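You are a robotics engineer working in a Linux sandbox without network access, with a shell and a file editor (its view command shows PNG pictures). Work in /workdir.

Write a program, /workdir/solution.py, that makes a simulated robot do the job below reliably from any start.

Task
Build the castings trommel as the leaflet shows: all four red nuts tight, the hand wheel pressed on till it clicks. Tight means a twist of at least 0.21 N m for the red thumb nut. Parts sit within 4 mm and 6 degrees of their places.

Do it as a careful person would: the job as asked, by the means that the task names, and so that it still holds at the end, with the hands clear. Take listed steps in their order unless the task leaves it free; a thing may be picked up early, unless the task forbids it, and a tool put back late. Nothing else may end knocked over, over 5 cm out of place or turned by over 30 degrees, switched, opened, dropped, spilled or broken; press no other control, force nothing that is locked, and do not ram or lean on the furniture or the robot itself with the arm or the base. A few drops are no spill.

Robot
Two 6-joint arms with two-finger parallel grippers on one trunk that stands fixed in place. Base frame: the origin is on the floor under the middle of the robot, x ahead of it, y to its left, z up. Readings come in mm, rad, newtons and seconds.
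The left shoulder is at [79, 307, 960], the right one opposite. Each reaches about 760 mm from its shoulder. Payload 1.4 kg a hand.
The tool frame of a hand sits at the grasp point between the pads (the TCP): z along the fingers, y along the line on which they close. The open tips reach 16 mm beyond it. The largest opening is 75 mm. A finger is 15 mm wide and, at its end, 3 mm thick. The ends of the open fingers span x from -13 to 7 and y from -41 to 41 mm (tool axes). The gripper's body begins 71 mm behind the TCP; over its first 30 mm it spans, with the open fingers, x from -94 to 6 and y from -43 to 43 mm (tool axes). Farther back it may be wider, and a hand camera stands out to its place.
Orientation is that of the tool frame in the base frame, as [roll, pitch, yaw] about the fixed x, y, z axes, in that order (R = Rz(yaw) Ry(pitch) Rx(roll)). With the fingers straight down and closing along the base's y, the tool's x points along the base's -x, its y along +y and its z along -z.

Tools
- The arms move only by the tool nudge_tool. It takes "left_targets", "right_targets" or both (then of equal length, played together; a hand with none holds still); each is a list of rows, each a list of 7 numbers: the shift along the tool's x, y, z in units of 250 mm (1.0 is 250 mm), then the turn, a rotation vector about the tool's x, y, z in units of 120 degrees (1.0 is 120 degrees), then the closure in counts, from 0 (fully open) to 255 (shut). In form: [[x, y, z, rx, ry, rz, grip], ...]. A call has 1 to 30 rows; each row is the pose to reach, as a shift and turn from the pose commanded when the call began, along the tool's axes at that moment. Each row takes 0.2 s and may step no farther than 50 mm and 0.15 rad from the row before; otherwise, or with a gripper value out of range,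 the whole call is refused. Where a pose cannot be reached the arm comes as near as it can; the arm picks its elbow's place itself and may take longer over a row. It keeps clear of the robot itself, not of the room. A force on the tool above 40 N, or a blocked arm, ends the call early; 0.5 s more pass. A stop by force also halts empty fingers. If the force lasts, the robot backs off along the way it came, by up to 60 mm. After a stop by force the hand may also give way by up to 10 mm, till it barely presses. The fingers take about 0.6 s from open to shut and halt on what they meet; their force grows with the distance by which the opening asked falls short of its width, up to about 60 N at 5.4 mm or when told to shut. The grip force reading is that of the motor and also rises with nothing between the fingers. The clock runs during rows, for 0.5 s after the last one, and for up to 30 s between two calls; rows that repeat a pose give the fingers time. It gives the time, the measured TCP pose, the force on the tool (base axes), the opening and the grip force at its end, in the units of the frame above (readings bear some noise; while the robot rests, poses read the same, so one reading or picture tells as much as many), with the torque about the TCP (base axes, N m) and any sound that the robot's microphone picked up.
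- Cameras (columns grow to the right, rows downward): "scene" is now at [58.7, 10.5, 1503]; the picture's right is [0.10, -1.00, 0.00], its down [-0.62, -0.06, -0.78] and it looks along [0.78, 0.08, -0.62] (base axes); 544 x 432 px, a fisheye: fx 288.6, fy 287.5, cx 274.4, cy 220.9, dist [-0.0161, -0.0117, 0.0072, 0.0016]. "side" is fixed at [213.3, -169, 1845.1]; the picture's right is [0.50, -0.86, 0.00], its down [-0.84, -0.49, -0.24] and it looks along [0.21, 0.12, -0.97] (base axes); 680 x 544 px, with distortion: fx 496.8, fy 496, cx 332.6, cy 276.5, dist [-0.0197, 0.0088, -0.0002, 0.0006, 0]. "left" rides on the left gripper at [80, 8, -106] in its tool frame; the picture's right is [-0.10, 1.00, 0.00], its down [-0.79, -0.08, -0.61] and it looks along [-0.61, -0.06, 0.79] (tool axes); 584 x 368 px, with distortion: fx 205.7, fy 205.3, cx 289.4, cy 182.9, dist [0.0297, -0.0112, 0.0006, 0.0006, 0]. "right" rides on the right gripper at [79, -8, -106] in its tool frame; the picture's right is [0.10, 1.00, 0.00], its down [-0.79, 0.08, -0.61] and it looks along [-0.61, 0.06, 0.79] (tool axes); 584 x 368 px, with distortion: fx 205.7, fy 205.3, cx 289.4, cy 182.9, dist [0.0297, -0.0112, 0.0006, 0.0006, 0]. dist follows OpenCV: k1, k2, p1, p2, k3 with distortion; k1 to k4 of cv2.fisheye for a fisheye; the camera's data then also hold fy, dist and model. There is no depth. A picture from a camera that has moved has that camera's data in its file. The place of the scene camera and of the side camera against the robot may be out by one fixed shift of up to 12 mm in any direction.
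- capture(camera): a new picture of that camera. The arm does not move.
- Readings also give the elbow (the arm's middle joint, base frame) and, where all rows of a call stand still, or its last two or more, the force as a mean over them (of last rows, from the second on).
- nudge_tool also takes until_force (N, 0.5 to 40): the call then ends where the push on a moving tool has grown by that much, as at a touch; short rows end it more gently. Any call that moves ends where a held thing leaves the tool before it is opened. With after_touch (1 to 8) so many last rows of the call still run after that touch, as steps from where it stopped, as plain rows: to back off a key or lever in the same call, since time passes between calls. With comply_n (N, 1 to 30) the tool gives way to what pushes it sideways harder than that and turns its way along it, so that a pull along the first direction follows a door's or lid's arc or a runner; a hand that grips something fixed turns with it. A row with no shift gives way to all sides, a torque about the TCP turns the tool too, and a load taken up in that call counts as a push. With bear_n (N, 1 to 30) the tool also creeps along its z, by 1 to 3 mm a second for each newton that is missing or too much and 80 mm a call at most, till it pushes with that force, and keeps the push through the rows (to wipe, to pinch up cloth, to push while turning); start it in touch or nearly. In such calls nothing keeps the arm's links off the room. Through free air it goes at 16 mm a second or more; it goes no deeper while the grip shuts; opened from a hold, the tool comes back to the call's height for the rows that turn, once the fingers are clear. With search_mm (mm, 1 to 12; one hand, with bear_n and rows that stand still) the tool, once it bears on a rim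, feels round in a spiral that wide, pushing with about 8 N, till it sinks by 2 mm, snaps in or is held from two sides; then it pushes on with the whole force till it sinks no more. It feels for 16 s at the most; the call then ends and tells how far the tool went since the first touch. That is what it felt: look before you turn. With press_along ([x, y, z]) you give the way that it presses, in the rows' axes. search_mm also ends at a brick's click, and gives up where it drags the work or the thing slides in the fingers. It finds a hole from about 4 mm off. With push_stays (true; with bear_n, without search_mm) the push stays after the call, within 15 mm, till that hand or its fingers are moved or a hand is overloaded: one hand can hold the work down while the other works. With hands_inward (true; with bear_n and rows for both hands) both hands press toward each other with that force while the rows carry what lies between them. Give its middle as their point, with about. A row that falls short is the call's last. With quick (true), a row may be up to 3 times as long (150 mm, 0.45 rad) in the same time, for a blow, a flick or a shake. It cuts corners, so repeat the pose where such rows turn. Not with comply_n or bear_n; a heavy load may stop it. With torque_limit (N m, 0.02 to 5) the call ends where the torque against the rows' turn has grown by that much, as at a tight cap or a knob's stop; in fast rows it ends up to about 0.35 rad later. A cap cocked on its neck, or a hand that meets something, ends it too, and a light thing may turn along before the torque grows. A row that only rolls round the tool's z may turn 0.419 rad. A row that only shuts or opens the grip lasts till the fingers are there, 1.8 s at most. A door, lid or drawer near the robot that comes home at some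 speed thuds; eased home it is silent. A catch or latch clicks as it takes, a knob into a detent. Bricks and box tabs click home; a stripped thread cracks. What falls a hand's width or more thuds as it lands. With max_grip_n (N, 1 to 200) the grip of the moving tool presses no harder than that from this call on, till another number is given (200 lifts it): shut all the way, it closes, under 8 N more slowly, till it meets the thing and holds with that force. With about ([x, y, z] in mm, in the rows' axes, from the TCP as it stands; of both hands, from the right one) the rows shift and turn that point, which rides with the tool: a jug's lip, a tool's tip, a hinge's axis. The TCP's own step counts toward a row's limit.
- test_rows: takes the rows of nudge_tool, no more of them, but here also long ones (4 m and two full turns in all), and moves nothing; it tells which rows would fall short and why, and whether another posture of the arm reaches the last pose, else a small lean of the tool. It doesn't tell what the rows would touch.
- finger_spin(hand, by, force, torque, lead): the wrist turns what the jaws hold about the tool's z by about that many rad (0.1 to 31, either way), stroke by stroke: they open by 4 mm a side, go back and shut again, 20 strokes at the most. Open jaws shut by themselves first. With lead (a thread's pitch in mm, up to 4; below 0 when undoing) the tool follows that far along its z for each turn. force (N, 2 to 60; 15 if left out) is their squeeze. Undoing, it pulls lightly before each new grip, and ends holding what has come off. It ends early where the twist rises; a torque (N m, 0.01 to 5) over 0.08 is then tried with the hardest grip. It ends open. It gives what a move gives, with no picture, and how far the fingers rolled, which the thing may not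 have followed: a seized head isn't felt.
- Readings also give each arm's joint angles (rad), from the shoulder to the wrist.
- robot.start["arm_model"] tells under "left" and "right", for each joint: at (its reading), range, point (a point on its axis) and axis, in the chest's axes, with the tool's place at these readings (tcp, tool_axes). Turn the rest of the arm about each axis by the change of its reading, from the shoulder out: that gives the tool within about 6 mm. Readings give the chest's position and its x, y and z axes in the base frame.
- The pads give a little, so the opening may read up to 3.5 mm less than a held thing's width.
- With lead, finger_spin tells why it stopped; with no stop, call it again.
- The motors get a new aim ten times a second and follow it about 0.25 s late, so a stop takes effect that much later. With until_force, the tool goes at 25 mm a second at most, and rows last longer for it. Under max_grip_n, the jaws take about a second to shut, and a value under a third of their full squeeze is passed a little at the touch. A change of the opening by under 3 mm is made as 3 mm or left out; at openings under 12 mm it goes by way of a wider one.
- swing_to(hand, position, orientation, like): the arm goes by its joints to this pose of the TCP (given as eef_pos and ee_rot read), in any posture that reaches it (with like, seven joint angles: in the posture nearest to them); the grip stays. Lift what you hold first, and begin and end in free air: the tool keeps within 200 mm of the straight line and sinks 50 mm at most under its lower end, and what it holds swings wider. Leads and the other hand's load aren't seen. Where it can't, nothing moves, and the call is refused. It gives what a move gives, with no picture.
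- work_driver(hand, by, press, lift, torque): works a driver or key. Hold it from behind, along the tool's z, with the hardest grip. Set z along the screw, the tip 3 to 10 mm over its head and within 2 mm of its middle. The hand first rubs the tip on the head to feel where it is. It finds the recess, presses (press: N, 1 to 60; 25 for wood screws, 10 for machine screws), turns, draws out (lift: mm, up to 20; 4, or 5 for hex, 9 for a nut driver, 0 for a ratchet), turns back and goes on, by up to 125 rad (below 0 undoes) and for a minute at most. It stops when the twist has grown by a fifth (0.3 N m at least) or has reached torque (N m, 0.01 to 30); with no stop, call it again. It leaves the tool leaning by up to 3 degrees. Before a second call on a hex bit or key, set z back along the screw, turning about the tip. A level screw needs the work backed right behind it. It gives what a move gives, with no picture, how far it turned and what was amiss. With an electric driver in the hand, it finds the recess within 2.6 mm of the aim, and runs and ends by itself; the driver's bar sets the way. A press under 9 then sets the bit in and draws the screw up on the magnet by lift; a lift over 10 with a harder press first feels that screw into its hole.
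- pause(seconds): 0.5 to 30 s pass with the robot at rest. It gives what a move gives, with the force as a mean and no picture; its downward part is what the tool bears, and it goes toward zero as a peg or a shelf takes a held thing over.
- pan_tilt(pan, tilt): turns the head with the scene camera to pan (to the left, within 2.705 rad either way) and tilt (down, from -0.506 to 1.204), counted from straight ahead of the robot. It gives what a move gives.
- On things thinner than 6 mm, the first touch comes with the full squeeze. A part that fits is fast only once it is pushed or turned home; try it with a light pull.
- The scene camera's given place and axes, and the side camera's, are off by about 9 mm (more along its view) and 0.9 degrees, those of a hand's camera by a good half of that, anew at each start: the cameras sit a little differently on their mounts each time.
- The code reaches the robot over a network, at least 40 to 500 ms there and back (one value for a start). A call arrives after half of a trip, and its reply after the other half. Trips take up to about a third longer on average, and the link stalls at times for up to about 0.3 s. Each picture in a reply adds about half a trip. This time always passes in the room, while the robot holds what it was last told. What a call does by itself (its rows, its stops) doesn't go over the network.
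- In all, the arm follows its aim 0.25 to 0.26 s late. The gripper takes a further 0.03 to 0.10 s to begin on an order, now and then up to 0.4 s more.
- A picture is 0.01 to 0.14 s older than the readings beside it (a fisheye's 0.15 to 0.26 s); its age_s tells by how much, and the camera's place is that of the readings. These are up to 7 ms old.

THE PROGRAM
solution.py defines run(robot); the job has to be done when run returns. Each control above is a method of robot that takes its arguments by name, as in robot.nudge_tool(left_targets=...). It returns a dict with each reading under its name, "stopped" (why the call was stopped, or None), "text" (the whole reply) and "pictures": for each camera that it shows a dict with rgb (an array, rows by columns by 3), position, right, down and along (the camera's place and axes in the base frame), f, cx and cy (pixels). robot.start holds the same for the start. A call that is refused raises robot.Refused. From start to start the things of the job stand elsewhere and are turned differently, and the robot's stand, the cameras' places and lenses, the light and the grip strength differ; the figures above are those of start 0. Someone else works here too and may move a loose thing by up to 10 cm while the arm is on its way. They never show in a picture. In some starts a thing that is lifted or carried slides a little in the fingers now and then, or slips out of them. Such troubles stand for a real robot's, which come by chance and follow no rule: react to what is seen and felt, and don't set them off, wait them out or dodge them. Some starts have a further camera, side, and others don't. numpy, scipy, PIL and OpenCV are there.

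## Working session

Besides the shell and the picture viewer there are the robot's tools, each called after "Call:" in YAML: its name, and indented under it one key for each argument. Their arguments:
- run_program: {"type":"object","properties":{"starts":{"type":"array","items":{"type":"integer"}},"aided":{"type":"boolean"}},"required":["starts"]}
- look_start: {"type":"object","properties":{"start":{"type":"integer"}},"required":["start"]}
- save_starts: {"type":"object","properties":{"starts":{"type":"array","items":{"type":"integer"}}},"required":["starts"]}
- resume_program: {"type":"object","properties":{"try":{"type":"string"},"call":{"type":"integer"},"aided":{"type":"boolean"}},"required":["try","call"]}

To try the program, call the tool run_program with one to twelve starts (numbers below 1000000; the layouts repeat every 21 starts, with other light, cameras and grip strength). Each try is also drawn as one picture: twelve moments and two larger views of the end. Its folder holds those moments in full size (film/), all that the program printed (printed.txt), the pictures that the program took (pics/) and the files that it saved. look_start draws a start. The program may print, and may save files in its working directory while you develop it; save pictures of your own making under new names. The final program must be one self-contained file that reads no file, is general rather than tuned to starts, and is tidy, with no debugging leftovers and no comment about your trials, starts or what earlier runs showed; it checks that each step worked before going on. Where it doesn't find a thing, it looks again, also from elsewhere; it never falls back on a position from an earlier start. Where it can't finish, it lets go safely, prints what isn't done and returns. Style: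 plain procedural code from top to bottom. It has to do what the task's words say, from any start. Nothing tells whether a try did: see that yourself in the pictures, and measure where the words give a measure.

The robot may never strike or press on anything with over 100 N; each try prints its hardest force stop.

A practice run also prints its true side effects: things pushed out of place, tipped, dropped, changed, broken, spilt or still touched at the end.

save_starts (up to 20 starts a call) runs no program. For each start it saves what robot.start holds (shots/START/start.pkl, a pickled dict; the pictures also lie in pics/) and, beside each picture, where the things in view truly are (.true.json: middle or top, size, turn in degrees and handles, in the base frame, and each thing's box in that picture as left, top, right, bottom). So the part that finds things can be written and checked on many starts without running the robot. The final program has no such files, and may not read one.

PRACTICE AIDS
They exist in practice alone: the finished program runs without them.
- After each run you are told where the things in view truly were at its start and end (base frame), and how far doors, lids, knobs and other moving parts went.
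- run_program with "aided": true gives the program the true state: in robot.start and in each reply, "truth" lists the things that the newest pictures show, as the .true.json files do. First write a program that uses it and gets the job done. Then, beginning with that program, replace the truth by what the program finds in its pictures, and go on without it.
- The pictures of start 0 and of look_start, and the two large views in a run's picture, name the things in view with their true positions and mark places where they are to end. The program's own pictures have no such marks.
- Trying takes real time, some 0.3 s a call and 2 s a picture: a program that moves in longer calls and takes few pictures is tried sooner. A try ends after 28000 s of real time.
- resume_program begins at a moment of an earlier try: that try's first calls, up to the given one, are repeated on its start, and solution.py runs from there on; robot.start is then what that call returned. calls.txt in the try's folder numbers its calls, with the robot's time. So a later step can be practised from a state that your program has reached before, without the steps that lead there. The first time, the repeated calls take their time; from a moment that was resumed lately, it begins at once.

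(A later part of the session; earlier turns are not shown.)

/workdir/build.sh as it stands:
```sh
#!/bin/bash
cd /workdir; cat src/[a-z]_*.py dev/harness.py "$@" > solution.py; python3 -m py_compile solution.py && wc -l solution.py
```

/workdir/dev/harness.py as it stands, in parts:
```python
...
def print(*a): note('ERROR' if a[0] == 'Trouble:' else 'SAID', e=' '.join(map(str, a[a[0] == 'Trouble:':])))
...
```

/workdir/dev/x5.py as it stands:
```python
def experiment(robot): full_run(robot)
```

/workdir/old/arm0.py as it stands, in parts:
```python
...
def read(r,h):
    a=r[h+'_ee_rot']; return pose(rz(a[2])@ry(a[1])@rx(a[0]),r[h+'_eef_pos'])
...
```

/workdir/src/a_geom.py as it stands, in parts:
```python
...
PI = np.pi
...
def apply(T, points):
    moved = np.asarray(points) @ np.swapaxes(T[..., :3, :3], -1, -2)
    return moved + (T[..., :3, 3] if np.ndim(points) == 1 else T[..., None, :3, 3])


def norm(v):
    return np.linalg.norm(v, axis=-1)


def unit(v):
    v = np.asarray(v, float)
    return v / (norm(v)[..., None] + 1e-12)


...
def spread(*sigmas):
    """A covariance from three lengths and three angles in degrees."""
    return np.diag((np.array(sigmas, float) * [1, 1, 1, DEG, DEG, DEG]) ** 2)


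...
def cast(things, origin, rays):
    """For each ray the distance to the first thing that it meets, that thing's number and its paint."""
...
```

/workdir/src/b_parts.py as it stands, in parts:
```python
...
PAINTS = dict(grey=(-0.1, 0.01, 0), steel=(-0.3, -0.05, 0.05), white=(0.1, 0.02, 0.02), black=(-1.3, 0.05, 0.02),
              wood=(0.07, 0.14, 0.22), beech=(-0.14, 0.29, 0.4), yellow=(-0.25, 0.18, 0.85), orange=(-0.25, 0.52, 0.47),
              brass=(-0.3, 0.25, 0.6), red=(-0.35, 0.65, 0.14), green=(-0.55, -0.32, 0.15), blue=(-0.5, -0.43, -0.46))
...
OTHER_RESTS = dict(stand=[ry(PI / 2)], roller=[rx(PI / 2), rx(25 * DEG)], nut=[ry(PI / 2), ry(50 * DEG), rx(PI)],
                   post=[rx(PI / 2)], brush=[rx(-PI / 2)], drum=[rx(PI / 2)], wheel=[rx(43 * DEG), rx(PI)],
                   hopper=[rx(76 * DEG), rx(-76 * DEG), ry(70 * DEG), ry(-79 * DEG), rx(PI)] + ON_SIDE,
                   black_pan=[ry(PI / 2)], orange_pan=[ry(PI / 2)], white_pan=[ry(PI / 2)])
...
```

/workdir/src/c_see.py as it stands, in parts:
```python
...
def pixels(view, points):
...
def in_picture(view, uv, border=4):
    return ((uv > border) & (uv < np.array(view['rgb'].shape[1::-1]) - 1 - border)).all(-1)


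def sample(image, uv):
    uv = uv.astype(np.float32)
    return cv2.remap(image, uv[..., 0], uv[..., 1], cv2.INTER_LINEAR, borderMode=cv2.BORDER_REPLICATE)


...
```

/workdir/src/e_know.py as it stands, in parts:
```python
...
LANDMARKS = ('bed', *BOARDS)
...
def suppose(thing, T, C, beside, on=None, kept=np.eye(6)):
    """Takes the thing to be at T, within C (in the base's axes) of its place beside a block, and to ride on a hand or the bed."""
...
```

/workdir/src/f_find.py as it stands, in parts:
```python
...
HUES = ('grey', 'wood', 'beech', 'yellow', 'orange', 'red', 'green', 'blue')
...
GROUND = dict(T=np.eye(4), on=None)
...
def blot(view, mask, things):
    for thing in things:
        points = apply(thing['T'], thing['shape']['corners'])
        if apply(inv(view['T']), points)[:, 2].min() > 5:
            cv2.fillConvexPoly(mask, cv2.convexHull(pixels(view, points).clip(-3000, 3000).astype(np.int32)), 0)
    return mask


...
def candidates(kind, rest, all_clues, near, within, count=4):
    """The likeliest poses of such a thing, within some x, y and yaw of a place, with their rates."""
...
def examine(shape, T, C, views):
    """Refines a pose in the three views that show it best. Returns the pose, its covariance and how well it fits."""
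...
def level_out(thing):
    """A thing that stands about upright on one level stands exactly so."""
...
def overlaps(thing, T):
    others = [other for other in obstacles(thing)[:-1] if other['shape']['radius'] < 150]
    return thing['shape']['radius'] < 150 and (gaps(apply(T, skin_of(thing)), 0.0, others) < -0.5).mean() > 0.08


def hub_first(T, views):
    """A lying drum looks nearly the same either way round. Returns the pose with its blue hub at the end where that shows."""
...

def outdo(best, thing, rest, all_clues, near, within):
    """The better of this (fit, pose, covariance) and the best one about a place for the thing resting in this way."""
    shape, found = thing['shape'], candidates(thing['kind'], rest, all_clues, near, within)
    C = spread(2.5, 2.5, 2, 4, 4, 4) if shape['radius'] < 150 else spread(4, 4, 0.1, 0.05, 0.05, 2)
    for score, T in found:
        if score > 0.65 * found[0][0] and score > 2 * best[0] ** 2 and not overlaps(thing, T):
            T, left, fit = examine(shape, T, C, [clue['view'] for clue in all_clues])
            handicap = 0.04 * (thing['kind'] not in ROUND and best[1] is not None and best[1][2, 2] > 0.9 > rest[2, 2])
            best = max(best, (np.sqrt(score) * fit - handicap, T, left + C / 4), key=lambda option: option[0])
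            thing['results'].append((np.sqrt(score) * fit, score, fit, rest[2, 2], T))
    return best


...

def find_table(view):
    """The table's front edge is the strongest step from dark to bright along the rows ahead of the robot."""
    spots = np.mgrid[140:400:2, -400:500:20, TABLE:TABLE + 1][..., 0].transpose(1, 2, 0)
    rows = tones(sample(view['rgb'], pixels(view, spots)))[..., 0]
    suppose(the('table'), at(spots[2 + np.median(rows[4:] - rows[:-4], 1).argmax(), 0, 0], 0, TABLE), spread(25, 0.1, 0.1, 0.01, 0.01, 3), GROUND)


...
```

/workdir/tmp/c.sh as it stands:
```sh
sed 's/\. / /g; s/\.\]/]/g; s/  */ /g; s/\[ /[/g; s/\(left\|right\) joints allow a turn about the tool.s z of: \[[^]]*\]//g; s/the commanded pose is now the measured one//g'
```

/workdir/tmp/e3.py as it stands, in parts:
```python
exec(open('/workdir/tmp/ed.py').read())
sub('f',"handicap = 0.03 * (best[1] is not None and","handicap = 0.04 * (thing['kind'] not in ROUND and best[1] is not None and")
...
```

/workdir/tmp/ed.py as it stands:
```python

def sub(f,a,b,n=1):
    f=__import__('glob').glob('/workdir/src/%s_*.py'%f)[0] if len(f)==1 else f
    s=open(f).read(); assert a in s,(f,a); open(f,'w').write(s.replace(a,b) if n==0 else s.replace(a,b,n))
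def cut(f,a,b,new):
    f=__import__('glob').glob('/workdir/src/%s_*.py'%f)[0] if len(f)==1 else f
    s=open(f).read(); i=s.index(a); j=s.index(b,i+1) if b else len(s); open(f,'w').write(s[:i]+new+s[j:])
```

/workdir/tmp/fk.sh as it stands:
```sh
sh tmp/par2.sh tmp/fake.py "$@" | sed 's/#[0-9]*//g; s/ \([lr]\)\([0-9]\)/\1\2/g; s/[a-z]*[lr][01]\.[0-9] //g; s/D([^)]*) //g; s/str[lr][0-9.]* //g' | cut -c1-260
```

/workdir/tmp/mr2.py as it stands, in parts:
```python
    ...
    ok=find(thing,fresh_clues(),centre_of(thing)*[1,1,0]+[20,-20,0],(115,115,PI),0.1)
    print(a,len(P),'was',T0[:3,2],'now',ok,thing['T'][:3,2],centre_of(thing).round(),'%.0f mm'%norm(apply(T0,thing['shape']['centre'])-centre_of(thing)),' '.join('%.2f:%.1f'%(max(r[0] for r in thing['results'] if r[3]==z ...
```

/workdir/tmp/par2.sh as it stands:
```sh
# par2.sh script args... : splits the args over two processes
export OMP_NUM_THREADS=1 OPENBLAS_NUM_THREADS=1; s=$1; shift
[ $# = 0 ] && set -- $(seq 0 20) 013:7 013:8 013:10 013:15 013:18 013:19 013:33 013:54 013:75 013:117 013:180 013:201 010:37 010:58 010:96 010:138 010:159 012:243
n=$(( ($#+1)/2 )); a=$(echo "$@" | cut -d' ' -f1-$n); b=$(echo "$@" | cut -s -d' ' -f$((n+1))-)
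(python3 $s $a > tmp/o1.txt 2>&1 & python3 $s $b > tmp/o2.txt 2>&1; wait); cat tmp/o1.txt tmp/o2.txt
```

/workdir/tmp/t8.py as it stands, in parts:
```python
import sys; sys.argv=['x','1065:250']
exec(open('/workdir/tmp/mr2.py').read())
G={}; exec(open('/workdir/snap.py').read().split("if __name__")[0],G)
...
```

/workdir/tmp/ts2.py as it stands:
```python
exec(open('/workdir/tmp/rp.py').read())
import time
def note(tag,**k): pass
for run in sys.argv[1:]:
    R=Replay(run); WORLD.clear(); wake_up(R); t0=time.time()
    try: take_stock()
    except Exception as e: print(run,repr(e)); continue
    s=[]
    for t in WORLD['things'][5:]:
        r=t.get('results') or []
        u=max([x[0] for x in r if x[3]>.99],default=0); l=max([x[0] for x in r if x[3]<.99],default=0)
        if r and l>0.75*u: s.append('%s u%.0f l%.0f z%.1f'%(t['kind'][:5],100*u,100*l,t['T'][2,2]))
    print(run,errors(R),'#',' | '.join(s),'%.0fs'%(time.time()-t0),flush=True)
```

View /workdir/tmp/v.png

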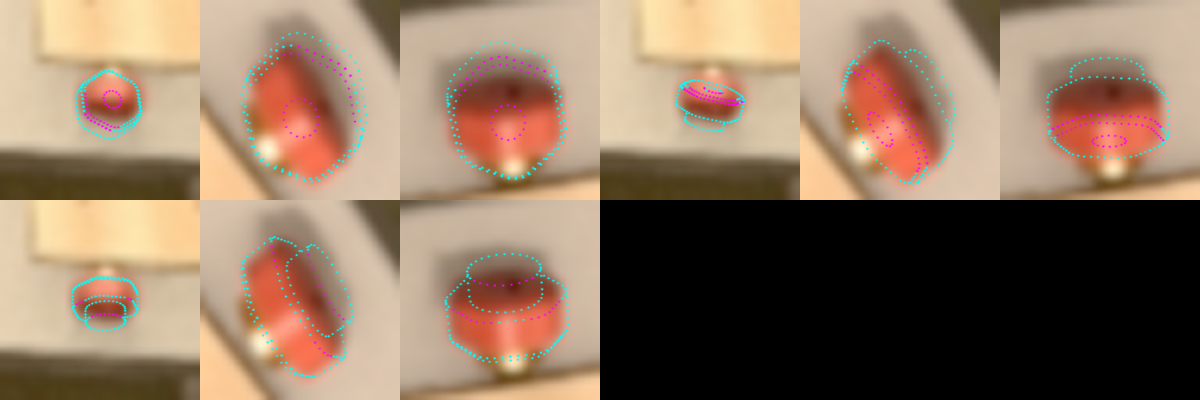

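```bash
cd /workdir && export OMP_NUM_THREADS=1 OPENBLAS_NUM_THREADS=1; grep -n "def make_shape" -A32 src/a_geom.py | grep -n "paint" ; cat > tmp/e4.py <<'E'
exec(open('/workdir/tmp/ed.py').read())
cut('f','def outdo(','def find_table','''def fits_of(thing, rest, all_clues, near, within, least):
    """The likely (fit, pose, covariance) about a place for the thing resting in this way, as far as they could fit better than least."""
    shape, found, fits = thing['shape'], candidates(thing['kind'], rest, all_clues, near, within), []
    C = spread(2.5, 2.5, 2, 4, 4, 4) if shape['radius'] < 150 else spread(4, 4, 0.1, 0.05, 0.05, 2)
    for score, T in found:
        if score > 0.6 * found[0][0] and score > 2.5 * least ** 2 and not overlaps(thing, T):
            T, left, fit = examine(shape, T, C, [clue['view'] for clue in all_clues])
            fits.append((np.sqrt(score) * fit, T, left + C / 4))
            thing['results'].append((np.sqrt(score) * fit, score, fit, rest[2, 2], T))
    return fits


def redness(nut, T, all_clues):
    """From 0 to 1, how well the red in the views has the extent that a nut at this pose would give it."""
    points = apply(T, nut['shape']['centre']) + np.random.default_rng(0).uniform(-19, 19, (1500, 3))
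    sums = np.full(2, 1e-6)
    for clue in all_clues:
        view, eye = clue['view'], clue['view']['T'][:3, 3]
        uv = pixels(view, points)
        due = norm(cast([dict(nut, T=T)], eye, unit(points - eye))[2] - PAINTS['red']) < 0.01
        seen = sample(np.float32(view['hue'] == HUES.index('red')), uv[None])[0]
        weight = sample(clue['free'], uv[None])[0] * in_picture(view, uv) * (view['focal'][0] / norm(points - eye)) ** 3
        sums += [np.minimum(due, seen) @ weight, np.maximum(due, seen) @ weight]
    return sums[0] / sums[1]


def find(thing, all_clues, near, within, least=0.16):
    """Searches the views for the thing, upright first and then lying. Tells whether it was found."""
    kind, shape, views = thing['kind'], thing['shape'], [clue['view'] for clue in all_clues]
    thing['found'], best, rests = False, (least, None, None), [np.eye(4)] + OTHER_RESTS.get(kind, [])
    thing['results'] = []
    for rest in rests + rests[:1]:
        if best[0] < 0.21:
            handicap = 0.04 * (best[1] is not None and best[1][2, 2] > 0.9 > rest[2, 2])
            fits = [(fit - handicap, T, C) for fit, T, C in fits_of(thing, rest, all_clues, near, within, best[0])]
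            best = max([best] + fits, key=lambda option: option[0])
    if best[1] is not None and kind in ('nut', 'wheel'):
        # These look much the same however they lie, so all the ways are compared.
        near, within = apply(best[1], shape['centre']) * [1, 1, 0], (shape['radius'] / 2, shape['radius'] / 2, PI)
        fits = [fit for rest in rests for fit in fits_of(thing, rest, all_clues, near, within, 0.7 * best[0])]
        thing['red'] = [(f[0], redness(thing, f[1], all_clues), f[1][:3, 2]) for f in [best] + fits]
        best = max([best] + fits, key=lambda option: option[0] * (redness(thing, option[1], all_clues) ** 3 if kind == 'nut' else 1))
    for view in views:
        view['slopes'] = {}
    if best[1] is not None:
        suppose(thing, hub_first(best[1], views) if kind == 'drum' and best[1][2, 2] < 0.5 else best[1], best[2], GROUND)
        if kind not in LANDMARKS + ('leaflet', 'roller'):
            level_out(thing)
        for clue in all_clues:
            blot(clue['view'], clue['free'], [thing] * (kind not in LANDMARKS))
    return thing['found']


''')
sub('/workdir/tmp/mr2.py',"for r in thing['results'])))","for r in thing['results'])))\n    if kind=='nut': print('    ',' '.join('%.2f/%.2f%s'%(f,r,z.round(1)) for f,r,z in sorted(thing['red'],key=lambda x:-x[0]*x[1]**3)[:6]))")
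E
python3 tmp/e4.py;  python3 tmp/mr2.py 1065:250 1065:260 1076:596 1076:695 1076:710 1076:747 2>&1 | sh tmp/c.sh | cut -c1-220
```

```text
2:157-    """A shape from pieces (paint, solid) or (paint, solid, hollow), with points along its edges."""
5:160-    shape = dict(planes=np.concatenate([s[0] for s in solids]), paint=np.array([PAINTS[p[0]] for p in pieces]),
29:184-    """For each ray the distance to the first thing that it meets, that thing's number and its paint."""
30:185-    depth, owner, paint = np.full(len(rays), 1e5), np.full(len(rays), -1), np.zeros((len(rays), 3))
1065:250 3 was [0 -0 1] now True [-1 0.09 0.02] [306 -243 753] 6 mm 0.24:0.6 0.27:1.0 0.25:0.0 0.10:-1.0
 0.24/0.86[-1 0.1 0 ] 0.24/0.81[0.8 -0.1 0.6] 0.27/0.61[0.1 -0 1 ] 0.27/0.61[0.1 -0 1 ] 0.25/0.63[1 -0.1 -0.1] 0.21/0.66[-0.8 -0.1 0.6]
1065:260 3 was [0 -0 1] now True [-1 0.05 0.02] [306 -243 753] 6 mm 0.24:0.6 0.27:1.0 0.25:0.0 0.10:-1.0
 0.25/0.86[-1 0 0] 0.24/0.82[0.8 -0.1 0.6] 0.18/0.78[0.8 0.1 0.6] 0.27/0.62[0.1 -0 1 ] 0.27/0.62[0.1 0 1 ] 0.22/0.66[-0.8 -0 0.6]
1076:596 3 was [-0.11 -0.56 0.82] now True [0.22 0.98 -0.03] [487 326 755] 8 mm 0.25:0.6 0.23:1.0 0.31:0.0 0.10:-1.0
 0.31/0.77[0.2 1 -0 ] 0.18/0.47[-0.3 0.7 0.7] 0.25/0.39[-0.3 -0.7 0.6] 0.23/0.40[-0.1 -0 1 ] 0.21/0.41[-0.1 -0.5 0.8] 0.23/0.40[-0.2 0 1 ]
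1076:695 3 was [0 -0 1] now True [-0.02 -0 -1 ] [496 -182 758] 2 mm 0.20:0.6 0.22:1.0 0.15:0.0 0.36:-1.0
 0.36/0.56[-0 -0 -1] 0.20/0.32[-0.5 -0.4 0.8] 0.22/0.31[0 -0 1] 0.22/0.31[0 -0 1] 0.20/0.32[-0.5 0.5 0.7] 0.16/0.32[-0.2 -0.6 0.8]
1076:710 3 was [-0 0 1] now True [-0.06 -0.04 -1 ] [511 -185 757] 3 mm 0.18:0.6 0.22:1.0 0.32:-1.0
 0.32/0.57[-0.1 -0 -1 ] 0.22/0.37[-0 0.1 1 ] 0.21/0.37[-0 0.1 1 ] 0.18/0.38[-0.4 0.6 0.7]
1076:747 3 was [0 0 1] now True [0 0 1] [585 30 748] 0 mm 0.46:0.6 0.54:1.0
 0.54/0.89[0.1 0 1 ] 0.54/0.89[0 0 1] 0.46/0.89[-0.6 0.3 0.7] 0.38/0.88[-0.6 -0.2 0.8]
```

```bash
cd /workdir && export OMP_NUM_THREADS=1 OPENBLAS_NUM_THREADS=1; python3 - <<'E'
exec(open('/workdir/tmp/ed.py').read())
sub('/workdir/tmp/ts2.py',"if r and l>0.75*u:","if t['T'][2,2]<.95 and t['kind']!='roller':")
E
python3 tmp/ts2.py 15 013:15 014:1065 8 0 10 3 12 014:1069 015:1085 015:1072 2>&1 | cut -c1-200
```

```text
15 bed -13 9 0d # nut u18 l23 z0.0 26s
013:15 bed -13 10 1d | nut s21 e0 # nut u18 l21 z0.0 23s
014:1065 bed -22 -1 1d | nut s21 e0 | stand s20 e1 # nut u18 l21 z0.0 29s
8 bed 13 -5 -1d # nut u36 l35 z0.8 27s
0 bed 4 13 0d | drum s13 e55? | white s22 e6 #  26s
10 bed -14 -6 -0d | brush s20 e1 | nut s20 e0 | white s22 e4 # stand u8 l22 z-0.0 28s
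3 bed 5 12 -0d | stand s21 e2 #  23s
12 bed 17 -6 -0d | stand s22 e1 #  25s
014:1069 bed -14 -5 -0d #  26s
015:1085 bed -7 11 -0d | white s20 e2 #  30s
015:1072 bed 10 5 -1d #  26s
```

```bash
cd /workdir && export OMP_NUM_THREADS=1; awk '$1>=760' runs/015_start1073/log.txt | grep -a "plan\|FORCED\|ERROR\|shut\|wheel:\|press\|peck\|down\|==" | sh tmp/c.sh | cut -c1-110 | head -48
```

```text
 763 1717 == drum True real=3179 cpu=115
 764 1717 plan hopper hand=left cost=0.03 k=7 spot=False
 769 1729 shut width=55.20 due=56
 777 1747 peck off=[-0 -3.5 -6.3]
 779 1753 down off=[-1.8 -2.8 -0.2]
 782 1757 == hopper True real=3265 cpu=117
 782 1757 plan wheel hand=right cost=0.13 k=12 spot=False
 785 1766 .pic c=right f=right:0.63(1.4) wheel:0.46(1.0)
 788 1773 shut width=52.00 due=54.40
 790 1778 FORCED DROP kind=wheel at=[451.8 -236.3 862.4]
 792 1780 ERROR e=the wheel slipped out of the fingers
 799 1790 plan wheel hand=right cost=0.13 k=12 spot=False
 801 1794 .pic c=right f=right:0.70(1.0) wheel:0.45(9.0)
 804 1801 shut width=52.00 due=54.40
 807 1810 .pic c=right f=bed:0.62(4.3) wheel:0.44(10.0)
 810 1816 .pic c=left f=bed:0.37(2.0) drum:0.64(2.2) wheel:0.39(5.3)
 819 1834 peck off=[-1.6 -1.2 -6.2]
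 820 1835 down off=[-0.7 -1.9 -0.1]
 821 1837 press F=6 off=[-1.4 -1.2 -0.9] tilt=0.33 helper=[-0.8 -3.1 -0.7] w=9.60
 822 1838 press F=9 off=[-1.2 -1.3 -1.3] tilt=0.39 helper=[-0.9 -3.8 -0.8] w=9.60
 823 1840 press F=12 off=[-1.8 -2.1 -1.7] tilt=0.25 helper=[-0.9 -4.8 -1 ] w=9.60
 824 1841 press F=15 off=[-1.8 -1.6 -2.4] tilt=0.25 helper=[-1 -5.4 -1.1] w=9.60
 825 1843 press F=18 off=[-2 -1.7 -3 ] tilt=0.59 helper=[-0.8 -6.2 -1 ] w=9.60
 826 1844 press F=21 off=[-2.8 -1.8 -3.3] tilt=0.40 helper=[-0.8 -7.3 -1.1] w=9.60
 827 1846 press F=24 off=[-2.8 -2.3 -4.4] tilt=0.83 helper=[-0.6 -7.9 -1.2] w=9.60
 828 1847 press F=27 off=[-3.4 -1.9 -4.6] tilt=0.65 helper=[-0.6 -8.9 -1.8] w=9.60
 829 1848 press F=30 off=[-3.5 -2.6 -5.2] tilt=0.98 helper=[-0.5 -9.8 -1.4] w=9.60
 830 1850 press F=33 off=[-4 -2.9 -5.7] tilt=0.82 helper=[-0.3 -10.3 -1.4] w=9.60
 831 1852 press F=36 off=[-4.1 -2.1 -6.4] tilt=0.97 helper=[-0.1 -11.3 -1.8] w=9.60
 834 1857 press F=-5 off=[8.1 1.9 10.1] tilt=2.02 helper=[-0.3 4.8 -0.9] w=9.60
 836 1860 ERROR e=the wheel is not fast on the shaft
 841 1874 .pic c=right f=right:0.58(1.1) bed:0.67(0.8) wheel:0.42(1.4)
 845 1881 .pic c=right f=right:0.56(0.9) bed:0.63(1.1) wheel:0.47(2.4)
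 847 1885 ERROR e=no hand can take the wheel
 853 1892 plan wheel hand=right cost=0.13 k=12 spot=False
 855 1896 .pic c=right f=right:0.63(0.5) wheel:0.47(9.6)
 858 1903 shut width=52.40 due=54.40
 861 1912 .pic c=right f=bed:0.61(2.0) wheel:0.45(6.9)
 864 1921 .pic c=left f=bed:0.64(0.5) drum:0.66(0.2) wheel:0.32(3.6)
 873 1941 peck off=[-1.2 0.3 -4.4]
 874 1942 down off=[-2.4 -1 0.9]
 875 1944 press F=6 off=[-2.5 -0.7 -0.2] tilt=0.72 helper=[-0.5 -2.9 -0.7] w=9.60
 876 1946 press F=9 off=[-3 -1.2 -1.1] tilt=0.79 helper=[-0.4 -3.3 -1 ] w=9.60
 877 1947 press F=12 off=[-3.3 -1.1 -1.6] tilt=0.84 helper=[-0.5 -4.2 -1.1] w=9.60
 878 1948 press F=15 off=[-3.5 -1.4 -1.8] tilt=0.84 helper=[-0.4 -5.3 -1.3] w=9.60
 879 1950 press F=18 off=[-3.8 -1.4 -2.3] tilt=0.91 helper=[-0.4 -6.3 -1.4] w=9.60
 880 1951 press F=21 off=[-4.1 -1.5 -2.8] tilt=1.19 helper=[-0.3 -6.8 -1.3] w=9.60
 881 1953 press F=24 off=[-4.6 -1.4 -3.5] tilt=0.94 helper=[-0.2 -7.8 -1.5] w=9.60
```

```bash
cd /workdir && export OMP_NUM_THREADS=1 OPENBLAS_NUM_THREADS=1; ./build.sh dev/x5.py && sh tmp/fk.sh 3 4 7 8 10 11 13 15 19 20 2>&1 | cut -c1-200 | tail -14
```

```text
2354 solution.py
3 cpu 27 sim 1537 brur2.5 drul5.0* 
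4 cpu 24 sim 1516 stal3.5 roll3.0 
7 cpu 37 sim 1675 nut rinf stal6.0* roll4.3 roll5.5 drul5.0* 
8 cpu 33 sim 1653 sta linf nut rinf brur2.0 drul2.3 
10 cpu 33 sim 1627 nut rinf stal12.5* 
11 cpu 26 sim 1569 stal3.0 stal3.5 brur6.2* drul4.6* 
13 cpu 37 sim 1581 sta linf brur2.5 drul4.7* 
15 cpu 40 sim 1680 sta linf brur2.0 nutl8.5 drul4.6* 
19 cpu 35 sim 1542 stal3.5 stal3.0 drul5.0* 
20 cpu 27 sim 1536 
```

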